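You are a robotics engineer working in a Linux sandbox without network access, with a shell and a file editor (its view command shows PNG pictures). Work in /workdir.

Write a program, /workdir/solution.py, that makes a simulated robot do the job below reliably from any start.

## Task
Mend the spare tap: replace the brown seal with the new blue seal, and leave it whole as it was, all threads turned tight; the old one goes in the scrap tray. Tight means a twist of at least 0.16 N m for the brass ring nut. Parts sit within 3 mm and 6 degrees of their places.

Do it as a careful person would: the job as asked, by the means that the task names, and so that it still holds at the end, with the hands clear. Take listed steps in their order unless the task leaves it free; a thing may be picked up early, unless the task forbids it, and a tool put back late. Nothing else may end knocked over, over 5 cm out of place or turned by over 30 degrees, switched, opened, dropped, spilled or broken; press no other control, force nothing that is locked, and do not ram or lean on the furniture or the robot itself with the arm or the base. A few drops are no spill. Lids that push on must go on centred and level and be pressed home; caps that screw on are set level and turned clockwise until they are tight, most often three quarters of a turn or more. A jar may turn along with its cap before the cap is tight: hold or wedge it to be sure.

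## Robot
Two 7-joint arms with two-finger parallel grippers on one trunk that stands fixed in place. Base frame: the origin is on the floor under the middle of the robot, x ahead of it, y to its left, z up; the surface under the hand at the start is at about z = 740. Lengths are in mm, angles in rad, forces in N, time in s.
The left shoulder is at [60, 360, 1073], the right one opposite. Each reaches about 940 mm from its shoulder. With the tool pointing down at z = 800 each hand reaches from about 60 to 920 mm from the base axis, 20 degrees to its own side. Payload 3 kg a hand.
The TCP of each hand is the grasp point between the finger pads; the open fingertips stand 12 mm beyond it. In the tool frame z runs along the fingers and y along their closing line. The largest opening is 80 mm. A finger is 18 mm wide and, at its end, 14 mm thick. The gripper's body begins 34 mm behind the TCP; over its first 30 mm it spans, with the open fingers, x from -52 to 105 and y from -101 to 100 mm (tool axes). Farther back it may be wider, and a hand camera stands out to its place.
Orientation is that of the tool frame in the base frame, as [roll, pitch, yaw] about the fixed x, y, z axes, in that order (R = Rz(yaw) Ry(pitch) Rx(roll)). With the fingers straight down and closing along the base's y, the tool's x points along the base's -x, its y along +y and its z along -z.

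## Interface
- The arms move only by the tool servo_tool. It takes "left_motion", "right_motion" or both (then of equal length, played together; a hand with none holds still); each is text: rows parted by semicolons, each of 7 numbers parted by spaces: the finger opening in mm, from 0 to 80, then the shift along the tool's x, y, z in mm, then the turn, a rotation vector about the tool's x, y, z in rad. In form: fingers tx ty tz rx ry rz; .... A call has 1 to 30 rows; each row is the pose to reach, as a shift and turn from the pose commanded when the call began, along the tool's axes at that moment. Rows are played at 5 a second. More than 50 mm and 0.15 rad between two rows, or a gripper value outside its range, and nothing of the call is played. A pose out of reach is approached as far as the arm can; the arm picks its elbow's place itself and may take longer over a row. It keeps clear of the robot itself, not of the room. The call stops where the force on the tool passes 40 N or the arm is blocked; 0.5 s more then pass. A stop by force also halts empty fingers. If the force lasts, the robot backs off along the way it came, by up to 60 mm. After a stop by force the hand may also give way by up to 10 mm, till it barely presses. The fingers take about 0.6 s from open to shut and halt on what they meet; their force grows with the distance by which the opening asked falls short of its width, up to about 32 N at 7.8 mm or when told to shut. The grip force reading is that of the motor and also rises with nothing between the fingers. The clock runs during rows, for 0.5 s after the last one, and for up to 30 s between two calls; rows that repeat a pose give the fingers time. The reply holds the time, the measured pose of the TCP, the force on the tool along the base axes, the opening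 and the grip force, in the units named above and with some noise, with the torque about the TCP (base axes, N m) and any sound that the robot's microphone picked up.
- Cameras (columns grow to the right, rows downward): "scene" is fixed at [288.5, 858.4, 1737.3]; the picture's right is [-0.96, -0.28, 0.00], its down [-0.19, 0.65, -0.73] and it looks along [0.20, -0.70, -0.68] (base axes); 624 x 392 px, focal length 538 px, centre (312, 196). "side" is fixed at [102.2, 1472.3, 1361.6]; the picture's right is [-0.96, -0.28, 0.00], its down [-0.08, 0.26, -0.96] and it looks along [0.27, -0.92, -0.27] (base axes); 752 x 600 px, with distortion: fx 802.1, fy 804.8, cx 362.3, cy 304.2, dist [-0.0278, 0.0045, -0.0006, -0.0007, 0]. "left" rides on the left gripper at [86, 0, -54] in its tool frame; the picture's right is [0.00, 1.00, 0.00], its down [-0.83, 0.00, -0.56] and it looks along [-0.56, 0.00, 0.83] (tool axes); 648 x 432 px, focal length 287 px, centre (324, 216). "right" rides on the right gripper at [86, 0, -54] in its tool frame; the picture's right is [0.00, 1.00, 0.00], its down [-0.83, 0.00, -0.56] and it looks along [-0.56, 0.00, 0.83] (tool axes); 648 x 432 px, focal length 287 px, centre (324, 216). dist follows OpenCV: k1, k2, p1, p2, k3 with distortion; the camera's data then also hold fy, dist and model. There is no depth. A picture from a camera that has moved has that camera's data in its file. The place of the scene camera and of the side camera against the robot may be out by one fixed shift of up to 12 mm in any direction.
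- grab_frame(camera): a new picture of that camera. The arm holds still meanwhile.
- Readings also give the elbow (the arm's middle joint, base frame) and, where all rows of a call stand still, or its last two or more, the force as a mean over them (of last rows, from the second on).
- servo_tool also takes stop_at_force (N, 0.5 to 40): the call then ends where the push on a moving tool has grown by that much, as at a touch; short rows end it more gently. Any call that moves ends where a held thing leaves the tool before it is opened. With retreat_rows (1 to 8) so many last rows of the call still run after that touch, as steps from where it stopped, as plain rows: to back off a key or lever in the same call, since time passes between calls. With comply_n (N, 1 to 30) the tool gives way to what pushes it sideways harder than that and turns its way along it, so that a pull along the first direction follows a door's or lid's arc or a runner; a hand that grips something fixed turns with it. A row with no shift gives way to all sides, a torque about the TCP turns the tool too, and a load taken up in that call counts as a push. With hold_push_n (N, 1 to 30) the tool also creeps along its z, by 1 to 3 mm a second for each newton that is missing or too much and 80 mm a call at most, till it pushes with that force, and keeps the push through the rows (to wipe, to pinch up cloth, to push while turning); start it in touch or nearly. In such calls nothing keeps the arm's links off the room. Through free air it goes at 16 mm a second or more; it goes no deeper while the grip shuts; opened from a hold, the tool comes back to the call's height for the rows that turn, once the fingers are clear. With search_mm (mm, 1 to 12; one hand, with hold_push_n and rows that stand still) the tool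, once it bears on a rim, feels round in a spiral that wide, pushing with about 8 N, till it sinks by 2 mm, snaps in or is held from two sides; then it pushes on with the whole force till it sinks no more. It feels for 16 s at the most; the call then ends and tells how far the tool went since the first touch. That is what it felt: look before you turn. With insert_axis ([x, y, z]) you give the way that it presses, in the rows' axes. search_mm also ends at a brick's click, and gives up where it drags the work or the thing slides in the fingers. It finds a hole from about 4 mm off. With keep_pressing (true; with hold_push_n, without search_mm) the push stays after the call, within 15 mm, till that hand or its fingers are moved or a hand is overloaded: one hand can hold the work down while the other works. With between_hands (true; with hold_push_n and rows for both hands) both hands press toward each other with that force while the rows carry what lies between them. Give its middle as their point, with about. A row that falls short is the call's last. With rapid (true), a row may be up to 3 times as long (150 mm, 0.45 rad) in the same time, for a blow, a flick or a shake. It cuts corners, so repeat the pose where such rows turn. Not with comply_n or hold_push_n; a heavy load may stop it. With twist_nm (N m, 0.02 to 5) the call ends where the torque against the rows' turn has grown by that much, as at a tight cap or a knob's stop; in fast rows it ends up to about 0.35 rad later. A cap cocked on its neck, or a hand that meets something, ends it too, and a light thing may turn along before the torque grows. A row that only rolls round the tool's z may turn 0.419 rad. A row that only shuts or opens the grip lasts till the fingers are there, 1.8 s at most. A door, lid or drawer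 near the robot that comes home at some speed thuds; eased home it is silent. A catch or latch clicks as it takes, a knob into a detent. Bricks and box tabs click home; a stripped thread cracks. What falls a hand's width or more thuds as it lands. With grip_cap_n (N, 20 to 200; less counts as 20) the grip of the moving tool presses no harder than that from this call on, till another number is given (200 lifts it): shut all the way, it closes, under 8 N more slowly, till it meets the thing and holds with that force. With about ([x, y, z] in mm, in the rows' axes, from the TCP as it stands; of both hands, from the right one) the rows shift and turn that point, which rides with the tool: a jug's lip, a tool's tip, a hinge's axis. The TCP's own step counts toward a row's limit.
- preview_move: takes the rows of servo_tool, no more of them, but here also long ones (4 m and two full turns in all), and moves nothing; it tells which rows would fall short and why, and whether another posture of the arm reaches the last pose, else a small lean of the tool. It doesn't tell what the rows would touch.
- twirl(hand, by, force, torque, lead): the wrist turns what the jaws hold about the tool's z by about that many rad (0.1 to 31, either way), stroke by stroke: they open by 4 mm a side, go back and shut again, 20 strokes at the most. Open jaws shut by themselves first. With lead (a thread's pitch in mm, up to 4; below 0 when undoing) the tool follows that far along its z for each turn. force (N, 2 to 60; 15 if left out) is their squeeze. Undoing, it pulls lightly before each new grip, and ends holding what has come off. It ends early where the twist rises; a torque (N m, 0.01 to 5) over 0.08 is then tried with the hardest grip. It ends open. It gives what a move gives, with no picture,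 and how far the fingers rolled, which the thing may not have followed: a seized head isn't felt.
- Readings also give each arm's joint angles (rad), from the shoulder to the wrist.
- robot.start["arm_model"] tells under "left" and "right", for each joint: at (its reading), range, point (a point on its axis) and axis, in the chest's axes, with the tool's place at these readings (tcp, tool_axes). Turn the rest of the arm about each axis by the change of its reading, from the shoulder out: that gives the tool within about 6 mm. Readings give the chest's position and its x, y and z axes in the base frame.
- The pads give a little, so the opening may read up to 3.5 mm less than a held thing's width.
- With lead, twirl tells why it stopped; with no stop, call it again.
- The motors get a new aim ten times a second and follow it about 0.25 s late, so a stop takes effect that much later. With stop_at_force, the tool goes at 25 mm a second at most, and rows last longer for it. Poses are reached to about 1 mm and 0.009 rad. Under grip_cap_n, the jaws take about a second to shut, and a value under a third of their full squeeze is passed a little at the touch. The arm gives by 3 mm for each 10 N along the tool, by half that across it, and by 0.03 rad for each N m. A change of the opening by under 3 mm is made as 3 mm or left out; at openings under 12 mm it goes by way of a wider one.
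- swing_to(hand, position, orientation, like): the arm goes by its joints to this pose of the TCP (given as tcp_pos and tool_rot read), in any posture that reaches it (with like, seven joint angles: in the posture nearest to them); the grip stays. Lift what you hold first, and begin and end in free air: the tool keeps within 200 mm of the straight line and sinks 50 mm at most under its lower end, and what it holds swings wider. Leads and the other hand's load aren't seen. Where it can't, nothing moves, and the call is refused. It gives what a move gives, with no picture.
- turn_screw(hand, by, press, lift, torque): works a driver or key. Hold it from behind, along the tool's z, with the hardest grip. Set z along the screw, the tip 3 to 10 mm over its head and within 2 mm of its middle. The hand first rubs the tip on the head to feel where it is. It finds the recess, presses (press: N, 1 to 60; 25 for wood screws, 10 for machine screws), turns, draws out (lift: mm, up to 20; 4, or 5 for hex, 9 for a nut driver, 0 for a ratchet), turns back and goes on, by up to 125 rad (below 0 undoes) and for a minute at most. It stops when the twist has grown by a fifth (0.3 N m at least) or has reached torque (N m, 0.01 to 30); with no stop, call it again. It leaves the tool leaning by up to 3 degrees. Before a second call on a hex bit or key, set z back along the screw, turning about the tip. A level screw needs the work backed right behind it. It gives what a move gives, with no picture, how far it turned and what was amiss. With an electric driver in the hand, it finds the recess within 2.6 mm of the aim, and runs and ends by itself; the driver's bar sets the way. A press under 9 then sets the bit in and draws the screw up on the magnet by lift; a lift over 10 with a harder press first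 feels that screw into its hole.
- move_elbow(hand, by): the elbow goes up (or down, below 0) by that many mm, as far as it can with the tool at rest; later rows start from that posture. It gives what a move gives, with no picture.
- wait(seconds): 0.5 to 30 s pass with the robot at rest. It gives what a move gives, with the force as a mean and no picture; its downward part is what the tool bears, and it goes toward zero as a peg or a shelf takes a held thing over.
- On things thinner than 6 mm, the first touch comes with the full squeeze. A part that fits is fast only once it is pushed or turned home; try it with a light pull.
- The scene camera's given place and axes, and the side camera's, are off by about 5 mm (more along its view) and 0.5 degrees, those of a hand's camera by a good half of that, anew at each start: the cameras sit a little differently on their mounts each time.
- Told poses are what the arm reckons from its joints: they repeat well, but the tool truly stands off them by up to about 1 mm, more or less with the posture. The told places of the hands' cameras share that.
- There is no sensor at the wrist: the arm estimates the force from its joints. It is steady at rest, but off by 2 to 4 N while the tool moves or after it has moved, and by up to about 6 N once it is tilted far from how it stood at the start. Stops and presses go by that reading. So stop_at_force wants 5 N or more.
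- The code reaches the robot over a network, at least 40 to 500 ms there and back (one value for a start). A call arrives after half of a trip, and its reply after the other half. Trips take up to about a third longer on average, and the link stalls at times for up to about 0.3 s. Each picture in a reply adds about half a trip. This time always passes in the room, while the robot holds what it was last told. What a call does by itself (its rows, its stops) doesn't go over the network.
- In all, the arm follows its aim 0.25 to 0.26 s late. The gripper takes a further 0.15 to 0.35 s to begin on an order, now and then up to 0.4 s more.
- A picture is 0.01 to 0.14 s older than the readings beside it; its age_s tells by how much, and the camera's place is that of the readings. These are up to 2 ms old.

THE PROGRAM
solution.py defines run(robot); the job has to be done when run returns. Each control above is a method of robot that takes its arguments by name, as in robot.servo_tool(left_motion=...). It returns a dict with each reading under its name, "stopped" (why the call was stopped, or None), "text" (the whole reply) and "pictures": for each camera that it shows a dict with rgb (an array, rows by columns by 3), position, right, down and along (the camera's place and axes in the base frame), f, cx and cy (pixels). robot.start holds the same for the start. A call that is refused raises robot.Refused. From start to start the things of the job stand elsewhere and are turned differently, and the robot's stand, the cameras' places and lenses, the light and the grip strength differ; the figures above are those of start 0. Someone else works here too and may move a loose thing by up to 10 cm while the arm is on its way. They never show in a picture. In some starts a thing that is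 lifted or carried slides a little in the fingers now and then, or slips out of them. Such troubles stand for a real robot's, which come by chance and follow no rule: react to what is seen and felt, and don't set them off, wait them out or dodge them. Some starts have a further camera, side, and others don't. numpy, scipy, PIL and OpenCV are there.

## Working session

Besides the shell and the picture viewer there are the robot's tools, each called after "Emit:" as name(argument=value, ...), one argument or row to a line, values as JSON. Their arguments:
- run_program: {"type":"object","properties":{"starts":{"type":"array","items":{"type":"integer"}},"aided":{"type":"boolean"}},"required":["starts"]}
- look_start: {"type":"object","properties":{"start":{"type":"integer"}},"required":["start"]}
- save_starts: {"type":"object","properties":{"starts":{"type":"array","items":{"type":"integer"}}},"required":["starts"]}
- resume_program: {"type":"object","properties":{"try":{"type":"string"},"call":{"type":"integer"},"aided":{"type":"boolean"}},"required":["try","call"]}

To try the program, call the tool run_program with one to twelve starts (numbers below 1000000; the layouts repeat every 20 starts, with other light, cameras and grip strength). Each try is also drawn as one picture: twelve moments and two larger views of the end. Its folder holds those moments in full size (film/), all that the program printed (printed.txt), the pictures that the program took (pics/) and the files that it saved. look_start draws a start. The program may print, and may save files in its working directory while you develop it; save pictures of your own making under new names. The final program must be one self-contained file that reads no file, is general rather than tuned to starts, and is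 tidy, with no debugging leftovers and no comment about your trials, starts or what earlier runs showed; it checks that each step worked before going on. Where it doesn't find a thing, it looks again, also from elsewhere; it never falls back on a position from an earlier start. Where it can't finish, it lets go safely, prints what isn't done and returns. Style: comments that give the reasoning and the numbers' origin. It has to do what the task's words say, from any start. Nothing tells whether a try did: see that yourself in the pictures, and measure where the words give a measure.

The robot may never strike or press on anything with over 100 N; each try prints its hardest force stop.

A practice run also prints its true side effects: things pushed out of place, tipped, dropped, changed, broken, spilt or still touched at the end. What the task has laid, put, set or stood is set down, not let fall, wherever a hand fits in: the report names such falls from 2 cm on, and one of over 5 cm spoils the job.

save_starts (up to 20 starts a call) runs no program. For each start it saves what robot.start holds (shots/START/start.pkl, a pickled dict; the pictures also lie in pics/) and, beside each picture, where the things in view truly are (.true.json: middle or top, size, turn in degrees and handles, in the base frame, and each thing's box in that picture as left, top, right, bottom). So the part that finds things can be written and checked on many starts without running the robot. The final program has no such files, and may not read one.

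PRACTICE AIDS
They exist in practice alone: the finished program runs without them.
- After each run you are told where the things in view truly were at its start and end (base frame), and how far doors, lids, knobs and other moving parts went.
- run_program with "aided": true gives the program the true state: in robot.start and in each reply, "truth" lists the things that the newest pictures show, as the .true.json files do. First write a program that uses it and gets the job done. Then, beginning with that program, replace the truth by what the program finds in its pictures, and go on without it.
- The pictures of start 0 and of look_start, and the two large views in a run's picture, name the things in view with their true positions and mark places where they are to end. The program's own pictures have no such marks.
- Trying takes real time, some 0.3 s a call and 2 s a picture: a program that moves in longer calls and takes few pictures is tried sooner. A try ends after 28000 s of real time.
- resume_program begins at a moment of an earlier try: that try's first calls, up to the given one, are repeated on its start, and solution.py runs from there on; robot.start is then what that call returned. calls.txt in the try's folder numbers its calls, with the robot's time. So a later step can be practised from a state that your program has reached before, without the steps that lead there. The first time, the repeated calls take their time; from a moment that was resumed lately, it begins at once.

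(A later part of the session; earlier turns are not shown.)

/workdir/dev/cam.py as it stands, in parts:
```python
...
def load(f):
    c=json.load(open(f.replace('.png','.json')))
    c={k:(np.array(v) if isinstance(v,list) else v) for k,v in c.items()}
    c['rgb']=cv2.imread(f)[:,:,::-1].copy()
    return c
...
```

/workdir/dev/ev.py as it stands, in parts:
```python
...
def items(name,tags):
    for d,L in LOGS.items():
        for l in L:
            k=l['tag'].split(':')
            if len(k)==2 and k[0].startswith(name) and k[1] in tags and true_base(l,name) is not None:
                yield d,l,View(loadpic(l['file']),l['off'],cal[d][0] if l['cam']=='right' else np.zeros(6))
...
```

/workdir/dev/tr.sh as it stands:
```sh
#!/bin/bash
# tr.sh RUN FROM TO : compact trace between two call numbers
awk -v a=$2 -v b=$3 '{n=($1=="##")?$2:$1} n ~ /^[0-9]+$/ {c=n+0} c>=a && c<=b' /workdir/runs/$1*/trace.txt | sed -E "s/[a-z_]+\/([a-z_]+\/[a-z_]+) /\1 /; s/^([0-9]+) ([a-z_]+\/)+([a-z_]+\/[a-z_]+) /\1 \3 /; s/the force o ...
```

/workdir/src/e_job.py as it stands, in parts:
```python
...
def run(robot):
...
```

```bash
cd /workdir && for s in 13 7 16 18 9 11 6 17; do echo "== $s"; grep "lift_old_seal" runs/046_start$s/trace.txt | head -19 | sed -E "s/scrap_old_seal\/lift_old_seal//; s/the force on the tool changed.*(\[|$)/TOUCH /; s/ +/ /g; s/\[ /[/g; s/'stop_at_force': /f/; s/ Tz [-0-9.]+//" | cut -c1-140 | tail -n +5; done
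```

```text
== 13
133 /take/travel l t318 [-1.6 4.2 821.6] [105.2 0. 59.9] F [-0.4 0.7 -0.5] gap 76.0 
134 /take/grasp/feel l t320 [-1.4 4.3 806.4] [105.1 0.1 59.9] F [-0.3 0.9 -1.9] gap 76.0 {f8} 
135 /take/grasp/fingers l t322 [-1.5 4.6 806.5] [105.1 0.2 59.9] F [-0.6 1.2 -1.8] gap 49.2 
136 l t325 [-1.8 4.6 876.4] [105.1 0.2 59.8] F [-0.4 1.4 -2.9] gap 49.2 
137 l t326 [-3.5 12.4 877.3] [105.1 0.1 59.9] F [-0.4 0.6 -2.2] gap 49.2 
138 /feel l t329 [-4.1 12.2 869.8] [105.1 0. 60.1] F [-0.2 1.1 -0.6] gap 49.2 {f5} r6 TOUCH 
139 /fingers l t331 [-4.1 12.2 869.8] [105.1 -0. 60. ] F [-0.5 1.2 -0.8] gap 60.2 
140 /take/travel l t332 [-3. 8.5 864.4] [105.1 -0. 60.1] F [-1.3 0.9 -1.6] gap 60.2 
141 /take/grasp/feel l t334 [-3. 8.8 849.2] [105.1 -0. 60.1] F [-1.9 0.9 -2.3] gap 60.2 {f8} 
142 /take/grasp/fingers l t336 [-4.4 8. 849.8] [105.1 0.1 60.2] F [-5. 1.2 0.3] gap 49.6 
143 l t338 [-3. 8.3 861.1] [105.1 0.2 59.8] F [-6.5 8. -7.9] gap 49.6 
144 l t340 [-2. 5.7 895. ] [104.8 0.2 60.2] F [-1.3 1.2 -2.6] gap 24.2 r9 the held thing left the tool; the commanded pose is now the measur
147 /clear_away/travel r t345 [-129.8 -280.1 980. ] [30.2 0. -0.2] F [-0.5 0.8 0.6] gap 44.8 
148 /travel l t348 [-31.3 116.3 1000.1] [105. 0. 44.8] F [-1.1 2. -2. ] gap 76.0 
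149 /travel l t349 [-1. 5.6 930.8] [105.2 -0. 59.8] F [-1.6 1.6 -1.9] gap 76.0 
== 7
133 /take/travel l t283 [-1.5 4.6 821.7] [104.7 0. 59.7] F [0.3 0. 3.4] gap 75.8 
134 /take/grasp/feel l t285 [-1.6 4.8 805.7] [104.8 0. 59.6] F [0.5 -0.2 2.8] gap 75.8 {f8} 
135 /take/grasp/fingers l t287 [-1.3 4.8 805.6] [104.7 0. 59.6] F [-0.2 0. 2.2] gap 49.6 
136 l t290 [-1.1 4.7 876.7] [104.7 0. 59.6] F [-0.8 -0.4 2.2] gap 49.6 
137 l t291 [-3.9 12.7 877.3] [104.7 0. 59.7] F [0.8 0.1 2.2] gap 49.6 
138 /feel l t293 [-3.8 12.6 869.7] [104.7 0.1 59.8] F [1.8 -0.2 2.7] gap 49.6 {f5} r7 TOUCH 
139 /fingers l t295 [-3.8 12.6 869.7] [104.7 0.1 59.8] F [1.8 0. 2.5] gap 59.6 
140 /take/travel l t296 [-2.1 9. 863. ] [104.7 0.1 59.8] F [-0.1 -0.4 2.4] gap 59.6 
141 /take/grasp/feel l t298 [-2.5 9.2 849.1] [104.8 0.1 59.8] F [0.2 0.1 2.9] gap 59.6 {f8} 
142 /take/grasp/fingers l t300 [-2.5 9.2 849.3] [104.7 0.1 59.8] F [0.2 0. 3. ] gap 50.3 
143 l t302 [-2.2 8.6 862.2] [104.7 0.2 59.6] F [-2.8 5.9 -2.8] gap 50.3 
144 l t304 [-1.9 5.4 891. ] [104.7 0.1 59.9] F [-0.1 -1.1 -0.8] gap 23.7 r8 the held thing left the tool; the commanded pose is now the meas
147 /clear_away/travel r t308 [-130.8 -280.3 979.1] [29.9 -0.1 -0.2] F [1.9 0.6 -0.2] gap 44.8 
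148 /travel l t309 [-30.7 115.7 1000.2] [104.9 -0.1 44.9] F [0. -0.7 1.7] gap 76.2 
149 /travel l t311 [-1. 4.9 930.6] [105. 0. 59.7] F [0.1 -0.1 2. ] gap 76.2 
== 16
133 /take/travel l t266 [-1.4 4.2 822.4] [105. -0.2 60.1] F [-4.4 0.8 1.4] gap 75.9 
134 /take/grasp/feel l t268 [-1. 4.1 806.6] [105. -0.2 60. ] F [-4.4 -0.6 1.5] gap 75.9 {f8} 
135 /take/grasp/fingers l t270 [-1. 4.4 806.7] [105. -0.2 60. ] F [-4.4 -0.7 1.4] gap 49.3 
136 l t273 [-0.8 5. 877. ] [105. -0.2 60. ] F [-2. 0.9 1. ] gap 49.3 
137 l t274 [-2.8 12.1 877. ] [105. -0.2 60. ] F [-3.2 -0.1 1.3] gap 49.3 
138 /feel l t276 [-3.1 12. 871.1] [105. -0.2 60. ] F [-3.3 1. 2.6] gap 49.3 {f5} r6 TOUCH 
139 /fingers l t278 [-3.2 12. 871. ] [105. -0.2 60. ] F [-3.5 0.9 2.2] gap 60.3 
140 /take/travel l t278 [-2.5 8.2 863.3] [105. -0.2 60. ] F [-3.3 1.1 1.8] gap 60.3 
141 /take/grasp/feel l t280 [-1.8 8.6 848.1] [105. -0.2 60. ] F [-3.3 0.3 1.7] gap 60.3 {f8} 
142 /take/grasp/fingers l t282 [-1.9 8.4 849.1] [105. -0.2 60. ] F [-3. 0.3 1.5] gap 49.9 
143 l t283 [-1.9 7.9 862.2] [105. -0.1 59.8] F [-4.5 4.6 -3.4] gap 49.9 
144 l t285 [-1.3 5.6 894.1] [105. -0.2 60.1] F [-3.7 0.9 1.1] gap 23.8 r9 the held thing left the tool; the commanded pose is now the measur
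147 /clear_away/travel r t289 [-129.6 -280.3 979.3] [30. 0. -0.2] F [0.4 -0.8 1.6] gap 44.7 
148 /travel l t290 [-32.2 115.6 1000.3] [105.3 0.1 45.1] F [-2.2 -1.1 1.1] gap 76.1 
149 /travel l t292 [-1.1 5.5 930.7] [105. 0. 59.8] F [-3. 0. 2.] gap 76.1 
== 18
134 /take/travel l t289 [-2.2 4.9 821. ] [105. -0. 60.] F [0.5 -1.3 0.9] gap 76.0 
135 /take/grasp/feel l t290 [-2.4 4.7 806.2] [104.9 0. 60. ] F [0.4 -0.3 2.1] gap 76.0 {f8} 
136 /take/grasp/fingers l t292 [-2. 4.9 806.3] [105. -0. 60.] F [1. 0.3 1.6] gap 49.6 
137 l t296 [-2.5 4.1 877. ] [105. -0. 60.] F [0.3 -1.6 1.6] gap 49.5 
138 l t297 [-4. 12.3 876.2] [105. -0. 60.] F [0.9 -1.5 1.4] gap 49.5 
139 /feel l t299 [-3.8 11.6 870.5] [105. -0. 60.] F [-0.1 -0.2 2. ] gap 49.5 {f5} r6 TOUCH 
140 /fingers l t300 [-4.5 12.5 870.5] [105. -0. 60.] F [-0.2 -0.6 2.2] gap 59.5 
141 /take/travel l t301 [-2.9 8.7 863.4] [105. -0. 60.] F [-1.1 -0.2 0.9] gap 59.5 
142 /take/grasp/feel l t303 [-2.8 8.4 848.8] [105. -0. 60.] F [0.5 -1.3 0.1] gap 59.5 {f8} 
143 /take/grasp/fingers l t304 [-2.8 8.5 849. ] [104.9 -0. 60. ] F [0.6 -1.2 -0.3] gap 50.2 
144 l t306 [-3. 7.5 861.8] [105. 0.1 59.8] F [-1.5 2.4 -2.6] gap 50.2 
145 l t308 [-2.3 5.9 891. ] [105.1 0.2 59.8] F [0.4 -0.6 0.9] gap 32.5 r8 the held thing left the tool; the commanded pose is now the measur
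148 /clear_away/travel r t312 [-130. -279.9 979.8] [30. 0.1 0.2] F [0. -0.2 0.2] gap 44.8 
149 /travel l t313 [-31.5 115.9 999.3] [104.8 -0.1 45. ] F [0.7 -1.7 -0.1] gap 76.3 
150 /travel l t315 [-1.1 4.9 930.5] [104.8 -0. 59.8] F [1.1 -1.1 0.9] gap 76.3 
== 9
156 /take/travel l t360 [-1.1 4.1 820.8] [105.1 0.4 59.9] F [0.3 -0.8 0.8] gap 75.9 
157 /take/grasp/feel l t362 [-1. 3.7 806.2] [105.2 0.3 59.8] F [-1.7 -3. 1.6] gap 75.9 {f8} 
158 /take/grasp/fingers l t364 [-1.2 4.5 806.2] [105.2 0.3 59.8] F [-1.1 -2.8 1.3] gap 49.3 
159 l t367 [-1.4 4.5 876.3] [105.2 0.3 59.8] F [1.9 0.8 -1.7] gap 49.3 
160 l t368 [-3.1 11.8 876.5] [105.2 0.3 59.8] F [1.2 -2.1 -1. ] gap 49.3 
161 /feel l t370 [-3.3 12. 869.9] [105.1 0.3 59.8] F [1.1 -0.9 0.6] gap 49.3 {f5} r7 TOUCH 
162 /fingers l t372 [-3.3 12. 869.8] [105.2 0.3 59.8] F [1.1 -1. 0.2] gap 60.5 
163 /take/travel l t373 [-1.8 8. 862.9] [105.2 0.3 59.8] F [1.3 -1.2 0.8] gap 60.5 
164 /take/grasp/feel l t375 [-1.8 7.9 849.3] [105.1 0.3 59.8] F [1.4 -0.9 0.8] gap 60.5 {f8} 
165 /take/grasp/fingers l t377 [-2. 8.1 849.5] [105.2 0.3 59.8] F [1.6 -0.9 0.8] gap 50.1 
166 l t379 [-2. 7.9 861.7] [105.2 0.4 59.6] F [-3.2 3.3 -2.5] gap 50.1 
167 l t382 [-1.3 6.2 905. ] [105.2 0.4 59.9] F [3.3 1.6 -0.2] gap 22.7 
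168 /rise l t383 [-1.8 6.2 943.9] [105.1 0.4 59.8] F [1.7 -0.8 -0.2] gap 22.7 
== 11
134 /take/travel l t276 [-1.4 3.4 822. ] [104.7 -0.3 60.1] F [2.1 -1.9 -2.7] gap 76.0 
135 /take/grasp/feel l t277 [-1.3 3.7 806.1] [104.7 -0.2 60.1] F [-1.9 -1.6 -3.4] gap 76.0 {f8} 
136 /take/grasp/fingers l t279 [-1.2 3.7 806.3] [104.7 -0.2 60.1] F [-2. -1.6 -3.2] gap 49.3 
137 l t282 [-1.7 4.5 876.4] [104.7 -0.2 60.1] F [1.5 -2.9 -3.9] gap 49.3 
138 l t283 [-3.8 11.7 876.9] [104.7 -0.2 60.1] F [-1.3 -1.6 -4.5] gap 49.3 
139 /feel l t285 [-3.3 11.6 870.5] [104.7 -0.2 60.1] F [-0.6 -1.9 -1.1] gap 49.3 {f5} r6 TOUCH 
140 /fingers l t286 [-3.4 11.6 870.4] [104.7 -0.2 60.1] F [-0.8 -1.7 -1.4] gap 60.3 
141 /take/travel l t287 [-3.2 8.7 863.1] [104.7 -0.2 60.1] F [0.2 -1.4 -3.5] gap 60.3 
142 /take/grasp/feel l t289 [-2.6 8.6 848.9] [104.7 -0.2 60.1] F [-0.1 -1.5 -2.3] gap 60.3 {f8} 
143 /take/grasp/fingers l t290 [-2.7 8.5 849.1] [104.7 -0.2 60.1] F [1.2 -1.1 -2.8] gap 49.9 
144 l t292 [-2.2 7.1 861.5] [104.9 -0.2 59.9] F [-1.4 2.7 -7.4] gap 49.9 
145 l t295 [-2.1 4.8 904.9] [104.8 -0.2 60.1] F [-0.4 -2.2 -3.5] gap 22.9 
146 /rise l t296 [-2.3 5.5 944.6] [104.8 -0.2 60.1] F [-1.5 -1.2 -3.3] gap 22.9 
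== 6
133 /take/travel l t283 [-1.7 3.8 821.8] [104.8 -0.1 60.3] F [2.7 -0.2 0.3] gap 75.9 
134 /take/grasp/feel l t285 [-1.9 3.9 805.9] [104.9 -0. 60.3] F [4. 0.3 1.2] gap 75.9 {f8} 
135 /take/grasp/fingers l t287 [-1.5 4.1 806.2] [105. -0.1 60.3] F [3.6 1. 0.9] gap 49.3 
136 l t290 [-1.8 4.4 876.7] [104.8 -0. 60.2] F [1.3 1.8 -1.6] gap 49.3 
137 l t291 [-4.2 12.1 877.4] [105. -0.1 60.3] F [3.6 0.1 0. ] gap 49.3 
138 /feel l t293 [-4.4 11.9 869.6] [104.9 -0. 60.3] F [3. 1.1 1.8] gap 49.3 {f5} r6 TOUCH 
139 /fingers l t295 [-4.4 11.9 869.6] [105. -0.1 60.3] F [3. 1.1 1.4] gap 60.5 
140 /take/travel l t296 [-2.8 8.5 863.8] [104.9 -0. 60.3] F [3.6 2. -0.3] gap 60.5 
141 /take/grasp/feel l t297 [-2.8 8.4 849.1] [104.9 -0.1 60.3] F [3.1 -0.2 0.3] gap 60.5 {f8} 
142 /take/grasp/fingers l t299 [-2.9 8.6 849.2] [104.9 -0.1 60.3] F [3. -0.3 0.5] gap 50.1 
143 l t300 [-2.9 7.6 862.6] [104.9 -0. 60.1] F [0.3 4.4 -4.4] gap 50.1 
144 l t303 [-2.3 5. 904.5] [104.9 -0.1 60.3] F [4.2 0.8 -0.1] gap 23.0 
145 /rise l t304 [-2.2 5.8 944.6] [104.9 -0.1 60.2] F [3.4 0.8 -0.8] gap 23.0 
== 17
133 /take/travel l t280 [-0.6 4.7 821.1] [105. 0.1 59.7] F [2.4 -2.6 1.4] gap 76.0 
134 /take/grasp/feel l t282 [-0.4 5. 806.4] [105. 0.2 59.7] F [2.2 -2.4 1.9] gap 76.0 {f8} 
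135 /take/grasp/fingers l t284 [-0.2 5.2 806.5] [105.1 0.1 59.6] F [4.4 -0.9 2. ] gap 49.6 
136 l t287 [-0.6 4.9 876.4] [105.1 0.1 59.6] F [2.7 -0.6 2.1] gap 49.6 
137 l t288 [-2.8 12.4 877. ] [105.1 0.1 59.6] F [2.5 -1.6 1.5] gap 49.6 
138 /feel l t290 [-2.3 12.5 870.7] [105.1 0.1 59.8] F [2.1 -1.5 0.7] gap 49.6 {f5} r7 TOUCH 
139 /fingers l t292 [-2.2 12.6 870.7] [105.1 0.1 59.8] F [2.1 -1.5 0.3] gap 59.7 
140 /take/travel l t293 [-1.6 9.1 863.5] [105.1 0.1 59.8] F [2.7 -1.4 2.4] gap 59.7 
141 /take/grasp/feel l t294 [-1.9 8.9 848.2] [105.1 0.1 59.8] F [2.1 -1.8 2.8] gap 59.7 {f8} 
142 /take/grasp/fingers l t296 [-1.8 8.9 848.3] [105.1 0.1 59.8] F [2.1 -1.7 2.7] gap 50.0 
143 l t298 [-0.5 6.9 863.1] [105.1 0.1 59.7] F [-0.2 1.5 -0.3] gap 50.0 
144 l t300 [0.1 6.4 904.4] [105.1 0.1 59.8] F [1.4 -1.7 1.3] gap 23.2 
145 /rise l t302 [-0.5 6. 944.5] [105.1 0.1 59.8] F [1. -3.2 1.1] gap 23.2 
```

```bash
cd /workdir && dev/tr.sh 046_start9 278 292; echo; dev/tr.sh 046_start13 304 316; echo; dev/tr.sh 046_start7 256 268; echo;  dev/tr.sh 046_start9 86 93
```

```text
278 inspect/view PIC right
 dome: [0. 0. 0.] 0.0 0.65
## 278 put on the handle
279 pick_up/travel r t678 [-148.8 -320. 945. ] [90.2 -0.1 -0.4] F [2.6 -0.5 3.6] gap 57.4 
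280 pick_up/travel r t680 [-148.9 -320. 809.1] [89.7 -0. -0.2] F [1.8 -0.5 1.6] gap 57.4 
281 pick_up/view PIC right
282 pick_up/travel r t681 [-149.3 -319.2 783.1] [89.7 -0. -0.2] F [2.1 -2.7 1.8] gap 57.4 
283 grasp/feel r t684 [-148.8 -319.1 758.6] [89.7 -0. -0.2] F [2.3 -0.7 1.1] gap 57.4 {f8} 
284 grasp/fingers r t686 [-149. -319.1 758.7] [89.7 -0. -0.2] F [2.6 -0.9 1.4] gap 37.5 
285 pick_up/rise r t688 [-149.2 -319.1 944.4] [89.7 0.1 -0.3] F [-0.2 -0.8 -2.7] gap 37.5 
286 put_on/travel r t690 [-96.3 -209. 944.7] [89.6 0.3 -0.1] F [0.7 -3.4 0.6] gap 0.0 r4 the held thing left the tool; the commanded pose is now the measure ['heard: thud
Trying to put on the handle: the handle slipped out of the fingers.
287 let_go/fingers r t692 [-96.3 -208.9 944.7] [89.6 0.2 -0.1] F [0.8 -3.1 0.2] gap 76.4 
288 let_go/rise r t693 [-96.3 -208.9 944.7] [89.6 0.2 -0.1] F [0.8 -3.1 0.2] gap 76.4 
289 look_down/travel r t696 [-96.8 -208.6 990.6] [0.1 -0.2 21.7] F [1.9 0.1 0.7] gap 76.4 
290 look_down/view PIC right
291 look_down/travel r t700 [-226.4 -209.2 989.7] [90.4 0. 22.2] F [1.9 -1.7 0.1] gap 76.4 
292 look_down/view PIC right

304 put_on/rise r t765 [-1.1 0.3 944.3] [144.8 -0.3 0. ] F [0.5 1.2 -0.7] gap 76.4 
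305 inspect/view PIC right
 dome: [0. 0. 0.] 0.0 0.59
## 305 put on the handle
306 pick_up/travel r t770 [-151.4 -317.9 944.3] [89.9 -0.1 0.2] F [-0.7 -0.5 0.8] gap 57.6 
307 pick_up/travel r t772 [-151. -318.5 808.3] [89.9 -0.1 0.2] F [-0.7 0.5 0.5] gap 57.6 
308 pick_up/view PIC right
309 pick_up/travel r t774 [-150.2 -320. 783. ] [89.9 -0.1 0.2] F [-0.7 0.4 0.4] gap 57.6 
310 grasp/feel r t777 [-150. -319.7 759. ] [89.9 -0.1 0.2] F [0.8 -0.3 -1.2] gap 57.6 {f8} 
311 grasp/fingers r t779 [-150.1 -319.7 759.2] [89.9 -0.1 0.2] F [0.8 -0.4 -1.2] gap 37.6 
312 pick_up/rise r t781 [-151.4 -319. 863.2] [89.9 -0.3 0.2] F [0.5 0.1 0.5] gap 21.8 r6 the held thing left the tool; the commanded pose is now the measure 
Trying to put on the handle: the handle slipped out of the fingers.
313 let_go/fingers r t783 [-151.3 -319.1 863.1] [89.9 -0.2 0.2] F [0.8 -0.7 1.4] gap 75.6 
314 let_go/rise r t785 [-151. -319.2 945.3] [89.9 -0.2 0.2] F [1.6 -1.6 0. ] gap 75.6 
315 look_down/travel r t788 [-151.1 -318.3 990.3] [-0. -0.2 22. ] F [-0.6 0.9 2.5] gap 75.6 
316 look_down/view PIC right

256 put_on/rise r t582 [0.8 -1.1 945.2] [145.4 -0.2 0.2] F [-0.6 -0.2 -1.1] gap 76.6 
257 inspect/view PIC right
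 dome: [0. 0. 0.] 0.0 0.57
## 257 put on the handle
258 pick_up/travel r t585 [-149.4 -320. 944.6] [89.4 0. -0.1] F [0.1 0.4 -0.7] gap 57.4 
259 pick_up/travel r t586 [-149.1 -319.7 809.1] [89.5 0.1 0. ] F [0.6 0.6 0.1] gap 57.4 
260 pick_up/view PIC right
261 pick_up/travel r t588 [-150.1 -320. 783.3] [89.6 0.1 0. ] F [0. 0.9 -0.4] gap 57.4 
262 grasp/feel r t590 [-149.5 -319.8 758.7] [89.6 0.1 0. ] F [-0.2 0.1 -0.9] gap 57.4 {f8} 
263 grasp/fingers r t592 [-149.6 -319.8 758.7] [89.6 0.2 -0. ] F [-0.4 0.3 -0.8] gap 37.7 
264 pick_up/rise r t594 [-150.5 -319.8 834.3] [89.6 0.2 -0. ] F [1.5 0.7 -0.4] gap 0.0 r5 the held thing left the tool; the commanded pose is now the measure 
Trying to put on the handle: the handle slipped out of the fingers.
265 let_go/fingers r t596 [-150.5 -319.7 834.4] [89.6 0.2 -0. ] F [1.2 0.8 -0.2] gap 75.5 
266 let_go/rise r t598 [-150.5 -319.7 944.9] [89.6 0.1 0. ] F [0.2 0.2 -2.3] gap 75.5 
267 look_down/travel r t601 [-150.6 -319.5 989.6] [-0.2 0. 21.9] F [0.8 2. -0.4] gap 75.5 
268 look_down/view PIC right

86 grasp/feel r t200 [0. 0.2 864.1] [-59.9 0.1 -0.1] F [2.2 -1. 0.2] gap 68.3 {f8} 
87 grasp/fingers r t201 [0. 0.2 864.1] [-59.9 0.1 -0.1] F [2.1 -1. 0.2] gap 49.0 
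88 draw_off/unscrew r t207 [0. -0.5 864.5] [102.2 0.3 0. ] F [1.4 -5.1 0.7] gap 49.0 
89 draw_off/unscrew r t211 [-0.2 0. 864.6] [-139.9 0.1 0.2] F [2.2 -1.7 1.4] gap 49.0 
90 unscrew/feel r t212 [0.1 0.2 874.4] [-140. 0.2 0.2] F [2.2 -1.4 -0.7] gap 49.0 {f8} 
91 fetch/draw_off r t214 [0.1 0.1 891.4] [-140.1 -0.1 -0.1] F [1.6 -2.9 0.2] gap 28.6 r5 the held thing left the tool; the commanded pose is now the measure 
Trying to take off the ring nut: the ring nut slipped out of the fingers.
92 let_go/fingers r t216 [0.2 0. 891.2] [-140.1 -0. -0.1] F [1.4 -3.1 0.2] gap 75.6 
93 let_go/rise r t218 [0.1 -0.5 944.6] [-140.2 -0.1 0. ] F [1.5 -1. 0.4] gap 75.6 
```

```bash
cd /workdir && for d in runs/0[3-4]*; do f=$d/trace.txt; [ -f $f ] && grep -H "left the tool" $f | sed -E 's/runs\///; s/\/trace.txt//; s/ F \[.*gap/ gap/; s/the held thing.*measure//; s/ +/ /g' | cut -c1-170; done; for d in runs/0[3-4]*; do echo -n "$(basename $d):$(grep -c '##' $d/trace.txt 2>/dev/null) "; done
```

```text
044_start4:161 scrap_old_seal/lift_old_seal l t320 [ -2.2 6. 891.7] [105. -0.1 60.1] gap 22.0 r8 
044_start4:185 scrap_old_seal/fetch/draw_off r t370 [ 6.4 3. 900.2] [-163. -0.2 0. ] gap 29.5 r8 
044_start4:210 scrap_old_seal/fetch/draw_off r t425 [ 7.2 0.3 900.4] [177. 0.1 0.2] gap 31.3 r8 
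044_start4:234 scrap_old_seal/fetch/draw_off r t482 [ -7.8 -2.9 900.3] [30.8 -0.3 0. ] gap 0.0 r8 
046_start13:144 scrap_old_seal/lift_old_seal l t340 [ -2. 5.7 895. ] [104.8 0.2 60.2] gap 24.2 r9 
046_start13:168 scrap_old_seal/fetch/draw_off r t396 [ 0.7 -0.1 901.3] [144.7 -0.1 0.1] gap 4.0 r8 
046_start13:286 put_on/fetch/pick_up/rise r t724 [-150.2 -243.8 842.8] [90. 0. 0.1] gap 0.0 r5 
046_start13:312 put_on/fetch/pick_up/rise r t781 [-151.4 -319. 863.2] [89.9 -0.3 0.2] gap 21.8 r6 
046_start16:144 scrap_old_seal/lift_old_seal l t285 [ -1.3 5.6 894.1] [105. -0.2 60.1] gap 23.8 r9 
046_start16:168 scrap_old_seal/fetch/draw_off r t333 [ 6.5 3.2 901.2] [-156.7 0.1 0.4] gap 3.3 r8 
046_start16:193 scrap_old_seal/fetch/draw_off r t386 [ 0.7 -7.9 900.7] [88.4 -0.1 -0.1] gap 17.2 r8 
046_start16:239 scrap_old_seal/fetch/draw_off r t477 [ 2.1 -11.1 897.1] [94.4 -0.1 -0.1] gap 0.0 r8 
046_start18:145 scrap_old_seal/lift_old_seal l t308 [ -2.3 5.9 891. ] [105.1 0.2 59.8] gap 32.5 r8 
046_start18:169 scrap_old_seal/fetch/draw_off r t359 [ 2.7 -8.1 899.5] [93.3 0. -0.1] gap 12.3 r8 
046_start7:144 scrap_old_seal/lift_old_seal l t304 [ -1.9 5.4 891. ] [104.7 0.1 59.9] gap 23.7 r8 
046_start7:264 put_on/fetch/pick_up/rise r t594 [-150.5 -319.8 834.3] [89.6 0.2 -0. ] gap 0.0 r5 
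046_start9:91 take_off/fetch/draw_off r t214 [ 0.1 0.1 891.4] [-140.1 -0.1 -0.1] gap 28.6 r5 
046_start9:286 put_on/travel r t690 [ -96.3 -209. 944.7] [89.6 0.3 -0.1] gap 0.0 r4 ['heard: thud']
030_start1: 031_start1: 032_start1: 033_start1: 034_start1: 035_start2: 035_start3: 036_start2: 037_start2: 038_start2: 039_start2: 040_start4: 040_start5: 040_start6: 040_start7: 040_start8: 040_start9: 041_start10: 041_start11: 041_start12: 041_start13: 041_start14: 041_start15: 041_start7: 041_start9: 042_start11:6 042_start4:7 043_start4:0 044_start11:8 044_start4:8 045_start11:8 045_start4:14 046_start11:14 046_start13:14 046_start16:8 046_start17:14 046_start18:14 046_start6:14 046_start7:14 046_start9:14 
```

```bash
cd /workdir && ls runs/046_start9/pics | tail -40; cat dev/mont.py
```

```text
354_right.json
354_right.png
356_right.json
356_right.png
359_right.json
359_right.png
361_right.json
361_right.png
364_right.json
364_right.png
367_right.json
367_right.png
369_right.json
369_right.png
371_right.json
371_right.png
373_right.json
373_right.png
376_right.json
376_right.png
378_right.json
378_right.png
380_right.json
380_right.png
383_right.json
383_right.png
386_right.json
386_right.png
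388_right.json
388_right.png
390_right.json
390_right.png
393_right.json
393_right.png
395_right.json
395_right.png
397_right.json
397_right.png
400_right.json
400_right.png
import sys, cv2, numpy as np
# mont.py out cols scale files[:x0,y0,x1,y1]
out, cols, sc = sys.argv[1], int(sys.argv[2]), float(sys.argv[3])
ims=[]
for f in sys.argv[4:]:
    c=None
    if ':' in f: f,c=f.split(':'); c=[int(v) for v in c.split(',')]
    im=cv2.imread(f)
    if c: im=im[c[1]:c[3],c[0]:c[2]]
    im=cv2.resize(im,None,fx=sc,fy=sc,interpolation=cv2.INTER_CUBIC if sc>1 else cv2.INTER_AREA)
    cv2.putText(im,'/'.join(f.split('/')[-3::2])[-30:],(3,12),0,0.42,(0,255,255),1)
    ims.append(im)
h=max(i.shape[0] for i in ims); w=max(i.shape[1] for i in ims)
ims=[cv2.copyMakeBorder(i,0,h-i.shape[0],0,w-i.shape[1],0) for i in ims]
while len(ims)%cols: ims.append(np.zeros_like(ims[0]))
cv2.imwrite(out,np.vstack([np.hstack(ims[i:i+cols]) for i in range(0,len(ims),cols)]))
```

```bash
cd /workdir && python - <<'E'
import pickle
for s in (9,13,7):
    L=pickle.load(open(f'runs/046_start{s}/log.pkl','rb'))
    import glob
    pics=sorted(glob.glob(f'runs/046_start{s}/pics/*.png'))
    print(s,len(L),len(pics))
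    for e in L:
        if 'look_for' in e['tag']:
            h=[v for k,v in e['truth'].items() if 'handle' in k]
            print(e['n'],e['tag'][-40:],e['at'].round(),[(x['centre'],x['yaw'],x['tilt']) for x in h])
E
sed -n 290,300p runs/046_start9/calls.txt; ls runs/046_start9/pics | head -20
```

```text
9 72 76
96 take_off/fetch/look_for/look_at/view [ 690. -101.  950.] [([536.0, -457.0, 758.0], -90.0, 0)]
98 take_off/fetch/look_for/look_at/view [682. -96. 950.] [([536.0, -457.0, 758.0], -90.0, 0)]
170 ap_old_seal/look_for_tray/look_down/view [694.  99. 991.] [([536.0, -457.0, 758.0], -90.0, 0)]
180 n_new_seal/fetch/look_for/look_down/view [534. -51. 991.] [([536.0, -457.0, 758.0], -90.0, 0)]
230 put_on/fetch/look_for/look_down/view [ 535. -195.  990.] [([536.0, -457.0, 758.0], -90.0, 0)]
290 put_on/fetch/look_for/look_down/view [ 588. -310.  991.] [([619.0, -246.0, 753.0], 58.0, 175)]
292 put_on/fetch/look_for/look_down/view [ 458. -310.  990.] [([619.0, -246.0, 753.0], 58.0, 175)]
294 put_on/fetch/look_for/look_down/view [ 588. -460.  989.] [([619.0, -246.0, 753.0], 58.0, 175)]
297 put_on/fetch/look_for/look_down/view [ 589. -160.  990.] [([619.0, -246.0, 753.0], 58.0, 175)]
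299 put_on/fetch/look_for/look_down/view [ 459. -460.  990.] [([619.0, -246.0, 753.0], 58.0, 175)]
301 put_on/fetch/look_for/look_down/view [ 459. -160.  990.] [([619.0, -246.0, 753.0], 58.0, 175)]
304 put_on/fetch/look_for/look_down/view [ 678. -310.  990.] [([619.0, -246.0, 753.0], 58.0, 175)]
306 put_on/fetch/look_for/look_down/view [ 588. -310.  990.] [([619.0, -246.0, 753.0], 58.0, 175)]
308 put_on/fetch/look_for/look_down/view [ 458. -310.  989.] [([619.0, -246.0, 753.0], 58.0, 175)]
310 put_on/fetch/look_for/look_down/view [ 588. -460.  991.] [([619.0, -246.0, 753.0], 58.0, 175)]
313 put_on/fetch/look_for/look_down/view [ 588. -160.  990.] [([619.0, -246.0, 753.0], 58.0, 175)]
315 put_on/fetch/look_for/look_down/view [ 458. -460.  990.] [([619.0, -246.0, 753.0], 58.0, 175)]
317 put_on/fetch/look_for/look_down/view [ 459. -160.  990.] [([619.0, -246.0, 753.0], 58.0, 175)]
320 put_on/fetch/look_for/look_down/view [ 678. -310.  990.] [([619.0, -246.0, 753.0], 58.0, 175)]
322 put_on/fetch/look_for/look_down/view [ 588. -311.  990.] [([619.0, -246.0, 753.0], 58.0, 175)]
324 put_on/fetch/look_for/look_down/view [ 459. -311.  990.] [([619.0, -246.0, 753.0], 58.0, 175)]
326 put_on/fetch/look_for/look_down/view [ 588. -460.  990.] [([619.0, -246.0, 753.0], 58.0, 175)]
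329 put_on/fetch/look_for/look_down/view [ 589. -161.  989.] [([619.0, -246.0, 753.0], 58.0, 175)]
331 put_on/fetch/look_for/look_down/view [ 459. -460.  990.] [([619.0, -246.0, 753.0], 58.0, 175)]
333 put_on/fetch/look_for/look_down/view [ 458. -160.  989.] [([619.0, -246.0, 753.0], 58.0, 175)]
336 put_on/fetch/look_for/look_down/view [ 678. -310.  990.] [([619.0, -246.0, 753.0], 58.0, 175)]
338 put_on/fetch/look_for/look_down/view [ 588. -310.  990.] [([619.0, -246.0, 753.0], 58.0, 175)]
340 put_on/fetch/look_for/look_down/view [ 458. -310.  990.] [([619.0, -246.0, 753.0], 58.0, 175)]
342 put_on/fetch/look_for/look_down/view [ 588. -460.  990.] [([619.0, -246.0, 753.0], 58.0, 175)]
345 put_on/fetch/look_for/look_down/view [ 589. -160.  990.] [([619.0, -246.0, 753.0], 58.0, 175)]
347 put_on/fetch/look_for/look_down/view [ 458. -459.  990.] [([619.0, -246.0, 753.0], 58.0, 175)]
349 put_on/fetch/look_for/look_down/view [ 459. -160.  990.] [([619.0, -246.0, 753.0], 58.0, 175)]
352 put_on/fetch/look_for/look_down/view [ 679. -311.  989.] [([619.0, -246.0, 753.0], 58.0, 175)]
13 70 74
161 rap_old_seal/fetch/look_for/look_at/view [690. -99. 950.] [([534.0, -456.0, 758.0], -91.0, 0)]
163 rap_old_seal/fetch/look_for/look_at/view [682. -95. 951.] [([534.0, -456.0, 758.0], -91.0, 0)]
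181 ap_old_seal/look_for_tray/look_down/view [695. 101. 990.] [([534.0, -456.0, 758.0], -91.0, 0)]
191 n_new_seal/fetch/look_for/look_down/view [534. -49. 990.] [([534.0, -456.0, 758.0], -91.0, 0)]
290 put_on/fetch/look_for/look_down/view [ 534. -342.  990.] [([534.0, -456.0, 758.0], -91.0, 0)]
316 put_on/fetch/look_for/look_down/view [ 534. -418.  990.] [([674.0, -414.0, 755.0], -17.0, 90)]
318 put_on/fetch/look_for/look_down/view [ 404. -418.  989.] [([674.0, -414.0, 755.0], -17.0, 90)]
320 put_on/fetch/look_for/look_down/view [ 534. -568.  990.] [([674.0, -414.0, 755.0], -17.0, 90)]
323 put_on/fetch/look_for/look_down/view [ 534. -268.  990.] [([674.0, -414.0, 755.0], -17.0, 90)]
325 put_on/fetch/look_for/look_down/view [ 404. -568.  990.] [([674.0, -414.0, 755.0], -17.0, 90)]
327 put_on/fetch/look_for/look_down/view [ 404. -267.  990.] [([674.0, -414.0, 755.0], -17.0, 90)]
330 put_on/fetch/look_for/look_down/view [ 624. -418.  990.] [([674.0, -414.0, 755.0], -17.0, 90)]
332 put_on/fetch/look_for/look_down/view [ 534. -418.  989.] [([674.0, -414.0, 755.0], -17.0, 90)]
334 put_on/fetch/look_for/look_down/view [ 404. -418.  990.] [([674.0, -414.0, 755.0], -17.0, 90)]
336 put_on/fetch/look_for/look_down/view [ 534. -568.  990.] [([674.0, -414.0, 755.0], -17.0, 90)]
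339 put_on/fetch/look_for/look_down/view [ 534. -268.  990.] [([674.0, -414.0, 755.0], -17.0, 90)]
341 put_on/fetch/look_for/look_down/view [ 404. -568.  990.] [([674.0, -414.0, 755.0], -17.0, 90)]
343 put_on/fetch/look_for/look_down/view [ 404. -268.  990.] [([674.0, -414.0, 755.0], -17.0, 90)]
346 put_on/fetch/look_for/look_down/view [ 624. -418.  990.] [([674.0, -414.0, 755.0], -17.0, 90)]
348 put_on/fetch/look_for/look_down/view [ 534. -418.  990.] [([674.0, -414.0, 755.0], -17.0, 90)]
350 put_on/fetch/look_for/look_down/view [ 404. -418.  990.] [([674.0, -414.0, 755.0], -17.0, 90)]
352 put_on/fetch/look_for/look_down/view [ 535. -568.  990.] [([674.0, -414.0, 755.0], -17.0, 90)]
355 put_on/fetch/look_for/look_down/view [ 535. -269.  990.] [([674.0, -414.0, 755.0], -17.0, 90)]
357 put_on/fetch/look_for/look_down/view [ 402. -568.  990.] [([674.0, -414.0, 755.0], -17.0, 90)]
359 put_on/fetch/look_for/look_down/view [ 404. -268.  990.] [([674.0, -414.0, 755.0], -17.0, 90)]
362 put_on/fetch/look_for/look_down/view [ 624. -418.  990.] [([674.0, -414.0, 755.0], -17.0, 90)]
364 put_on/fetch/look_for/look_down/view [ 534. -419.  990.] [([674.0, -414.0, 755.0], -17.0, 90)]
366 put_on/fetch/look_for/look_down/view [ 404. -418.  990.] [([674.0, -414.0, 755.0], -17.0, 90)]
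7 45 49
157 ap_old_seal/look_for_tray/look_down/view [694. 100. 990.] [([535.0, -457.0, 758.0], -90.0, 0)]
167 n_new_seal/fetch/look_for/look_down/view [536. -50. 990.] [([535.0, -457.0, 758.0], -90.0, 0)]
268 put_on/fetch/look_for/look_down/view [ 534. -420.  990.] [([540.0, -453.0, 758.0], -90.0, 0)]
270 put_on/fetch/look_for/look_down/view [ 404. -419.  989.] [([540.0, -453.0, 758.0], -90.0, 0)]
290 696.7 s grab_frame
291 700.1 s servo_tool
292 700.4 s grab_frame
293 704.0 s servo_tool
294 704.3 s grab_frame
295 709.6 s servo_tool
296 710.9 s servo_tool
297 711.1 s grab_frame
298 714.5 s servo_tool
299 714.8 s grab_frame
300 718.2 s servo_tool
000_left.json
000_left.png
000_right.json
000_right.png
000_scene.json
000_scene.png
000_side.json
000_side.png
003_right.json
003_right.png
006_right.json
006_right.png
008_right.json
008_right.png
012_right.json
012_right.png
015_right.json
015_right.png
017_right.json
017_right.png
```

```bash
cd /workdir && cat > dev/pic.py <<'E'
# pic.py RUN N : file name of the picture taken at call N
import pickle,glob,sys
def files(run):
    d=glob.glob('/workdir/runs/'+run+'*')[0] if not run.endswith('/') else '/workdir/runs/'+run
    L=pickle.load(open(d+'/log.pkl','rb')); pics=sorted(glob.glob(d+'/pics/*.png')); pics=pics[len(pics)-len(L):]
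    return {e['n']:p for e,p in zip(L,pics)}
if __name__=='__main__':
    f=files(sys.argv[1]); print(' '.join(f[int(n)] for n in sys.argv[2:]))
E
python dev/mont.py /tmp/m.png 2 1 $(python dev/pic.py 046_start9 290 292) $(python dev/pic.py 046_start13 316 330)
```

```text
(no output)
```

View /tmp/m.png

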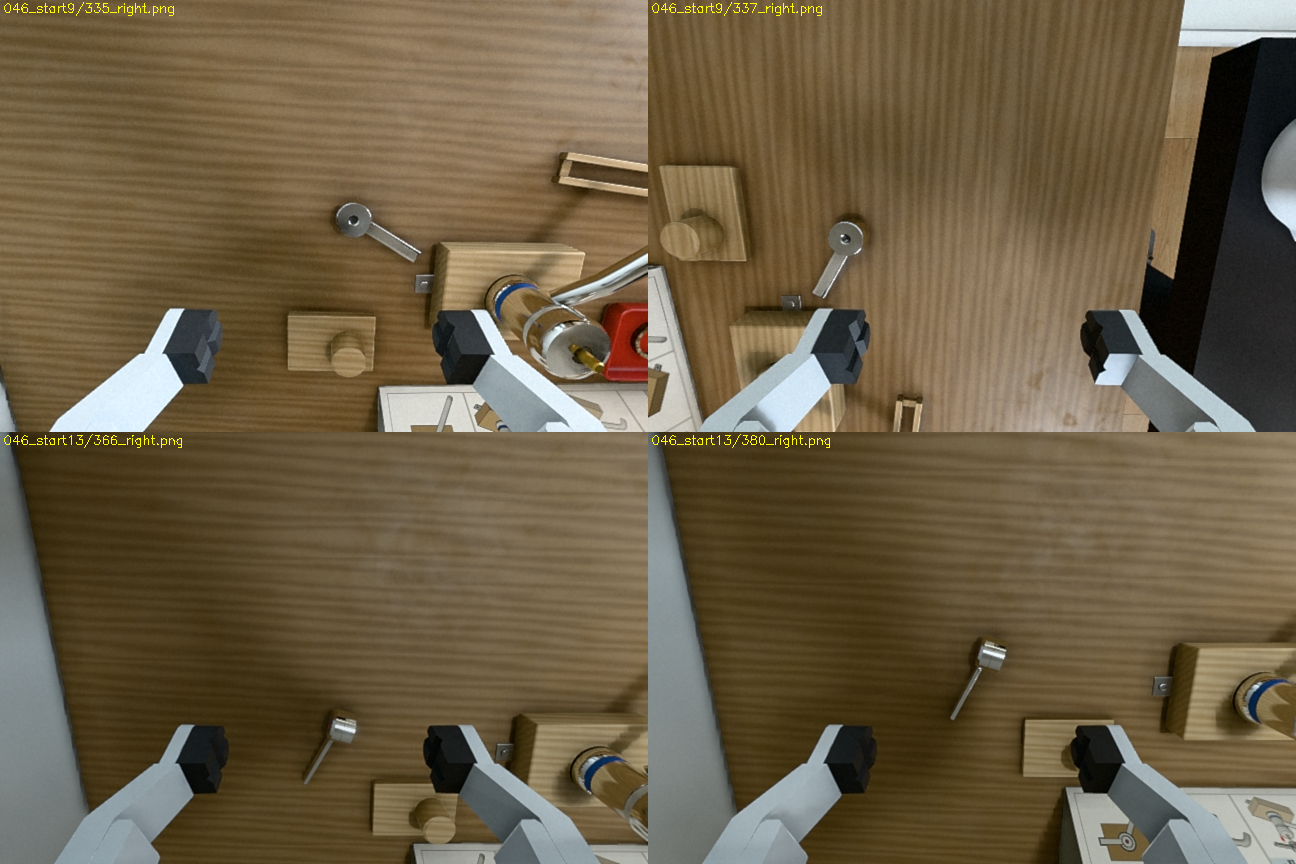

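```bash
cd /workdir && for d in runs/*; do n=$(grep -ci "left the tool\|slipped" $d/printed.txt 2>/dev/null); [ "$n" != "0" ] && [ -n "$n" ] && echo "$d $n" && grep -i "left the tool\|slipped" $d/printed.txt | cut -c1-220 | head -3; done; ls runs | tr '\n' ' '
```

```text
runs/011_start0 1
 right t=334.8 [686.1, -4.5, 910.4] [3.131, -1.044, 1.581] F [2.7, 0.3, 1.3] T [-0.12, 0.18, 0.31] gap 0.0 17.1 q [-0.257, 0.827, 0.764, 1.731, 0.871, 0.625, 1.107] stop stopped in row 9 (right hand): the held thing left
runs/012_start0 1
 right t=324.9 [685.3, -1.9, 900.3] [3.131, -1.042, 1.581] F [2.6, -0.1, 1.8] T [-0.16, 0.12, 0.25] gap 0.0 0.1 q [-0.25, 0.848, 0.763, 1.726, 0.871, 0.613, 1.094] stop stopped in row 3 (right hand): the held thing left 
runs/022_start1 1
STOP         t=246 [682.1 -45.  915.1] [104.82   0.1   59.99] F [-0.3  0.8  1.1] gap 0.0 27.0 stopped in row 4 (left hand): the held thing left the tool; the commanded pose is now the  ['stops so far: 1, the hardest at 4
runs/023_start1 1
STOP         t=249 [682.4 -44.9 896.3] [105.04  -0.19  59.87] F [0.  1.6 1.4] gap 48.1 4.9 stopped in row 1 (left hand): the held thing left the tool; the commanded pose is now the  ['stops so far: 1, the hardest at 42 N
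runs/024_start1 4
STOP         t=250 [682.4 -45.  899.6] [105.09  -0.22  59.93] F [-0.3  1.6  1.8] gap 47.6 2.9 stopped in row 1 (left hand): the held thing left the tool; the commanded pose is now the  ['stops so far: 1, the hardest at 4
z900         t=250 [682.4 -45.  899.6] [105.09  -0.22  59.93] F [-0.3  1.6  1.8] gap 47.6 2.9 stopped in row 1 (left hand): the held thing left the tool; the commanded pose is now the  ['stops so far: 1, the hardest at 4
STOP         t=251 [682.5 -45.  906.2] [105.05  -0.16  59.93] F [0.3 1.3 2. ] gap 47.0 0.1 stopped in row 3 (left hand): the held thing left the tool; the commanded pose is now the  ['stops so far: 1, the hardest at 42 N
runs/026_start1 2
STOP         t=244 [682.4 -45.3 973. ] [104.76  -0.16  59.99] F [0.1 1.  1.5] gap 0.0 30.2 stopped in row 2 (left hand): the held thing left the tool; the commanded pose is now the  ['heard: thud', 'stops so far: 1, the 
fast       gap 0.0 30.2 tcp [682.4 -45.3 973. ] ring [678.0, -53.0, 852.0] 42 dz 121.0 stopped in row 2 (left hand): the held thing left the tool; 
runs/027_start1 2
STOP         t=252 [685.6 -57.8 930.3] [104.88  -0.16  59.7 ] F [-0.2  0.9  1.4] gap 6.1 0.1 stopped in row 5 (left hand): the held thing left the tool; the commanded pose is now the  ['stops so far: 1, the hardest at 42
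after      gap 6.1 0.1 tcp [685.6 -57.8 930.3] ring [683.0, -62.0, 855.0] 30 dz 75.3 stopped in row 5 (left hand): the held thing left the tool; 
runs/029_start1 1
crossed    gap 18.6 0.0 tcp [682.  -45.1 907.9] ring [678.0, -49.0, 853.0] 41 dz 54.9 stopped in row 3 (left hand): the held thing left the tool; 
runs/031_start1 2
STOP         t=255 [683.4 -46.4 910. ] [105.02  -0.21  49.79] F [0.1 0.1 0.5] gap 38.3 0.0 stopped in row 4 (left hand): the held thing left the tool; the commanded pose is now the  ['stops so far: 1, the hardest at 42 N
off        gap 38.3 0.0 tcp [683.4 -46.4 910. ] ring [680.0, -56.0, 853.0] 43 off [ 8.39  5.77 57.  ] stopped in row 4 (left hand): the held thing left the tool; 
runs/033_start1 1
STOP         t=334 [685.2 -49.7 911.4] [104.74  -0.09  19.88] F [-0.1  1.   1.2] gap 32.8 0.1 stopped in row 5 (left hand): the held thing left the tool; the commanded pose is now the  ['stops so far: 1, the hardest at 4
runs/034_start1 2
STOP         t=360 [681.5 -48.6 894.1] [105.09  -0.44  60.28] F [0.4 1.  2.2] gap 42.9 37.2 stopped in row 3 (left hand): the held thing left the tool; the commanded pose is now the  ['stops so far: 4, the hardest at 46 
    if 'left the tool' in r['stopped']: raise Dropped()
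runs/041_start11 1
ed in row 3 (left hand): the held thing left the tool; the commanded pose is now the  ['heard: thud', 'stops so far: 1, the hardest at 44 N']
runs/041_start12 1
 0.0 28.0 stopped in row 9 (right hand): the held thing left the tool; the commanded pose is now the ['stops so far: 4, the hardest at 48 N']
runs/041_start13 1
0.1  -0.09  0.17] F [ 2.1 -3.9  1.8] gap 8.0 35.7 stopped in row 5 (right hand): the held thing left the tool; the commanded pose is now the 
runs/041_start15 1
 0.0 29.0 stopped in row 4 (left hand): the held thing left the tool; the commanded pose is now the  ['stops so far: 2, the hardest at 49 N']
runs/041_start7 1
82   0.03  -3.21] F [ 1.3  0.3 -2.4] gap 0.0 20.5 stopped in row 13 (right hand): the held thing left the tool; the commanded pose is now th 
runs/041_start9 1
31  -0.09  -2.58] F [ 2.2 -2.1 -0.1] gap 0.0 28.7 stopped in row 8 (right hand): the held thing left the tool; the commanded pose is now the 
runs/044_start4 4
Trying to put the brown seal in the scrap tray: the brown seal slipped out of the fingers.
Trying to put the brown seal in the scrap tray: the brown seal slipped out of the fingers.
Trying to put the brown seal in the scrap tray: the brown seal slipped out of the fingers.
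runs/046_start13 4
Trying to put the brown seal in the scrap tray: the brown seal slipped out of the fingers.
Trying to put the brown seal in the scrap tray: the brown seal slipped out of the fingers.
Trying to put on the dome: the dome slipped out of the fingers.
runs/046_start16 4
Trying to put the brown seal in the scrap tray: the brown seal slipped out of the fingers.
Trying to put the brown seal in the scrap tray: the brown seal slipped out of the fingers.
Trying to put the brown seal in the scrap tray: the brown seal slipped out of the fingers.
runs/046_start18 2
Trying to put the brown seal in the scrap tray: the brown seal slipped out of the fingers.
Trying to put the brown seal in the scrap tray: the brown seal slipped out of the fingers.
runs/046_start7 2
Trying to put the brown seal in the scrap tray: the brown seal slipped out of the fingers.
Trying to put on the handle: the handle slipped out of the fingers.
runs/046_start9 2
Trying to take off the ring nut: the ring nut slipped out of the fingers.
Trying to put on the handle: the handle slipped out of the fingers.
002_start0 003_start0 004_start0 005_start0 006_start0 007_start0 008_start0 009_start0 010_start0 011_start0 012_start0 013_start0 014_start0 015_start0 016_start0 017_start0 018_start0 019_start0 020_start0 021_start0 022_start1 023_start1 024_start1 025_start1 026_start1 027_start1 028_start1 029_start1 030_start1 031_start1 032_start1 033_start1 034_start1 035_start2 035_start3 036_start2 037_start2 038_start2 039_start2 040_start4 040_start5 040_start6 040_start7 040_start8 040_start9 041_start10 041_start11 041_start12 041_start13 041_start14 041_start15 041_start7 041_start9 042_start11 042_start4 043_start4 044_start11 044_start4 045_start11 045_start4 046_start11 046_start13 046_start16 046_start17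 046_start18 046_start6 046_start7 046_start9 
```

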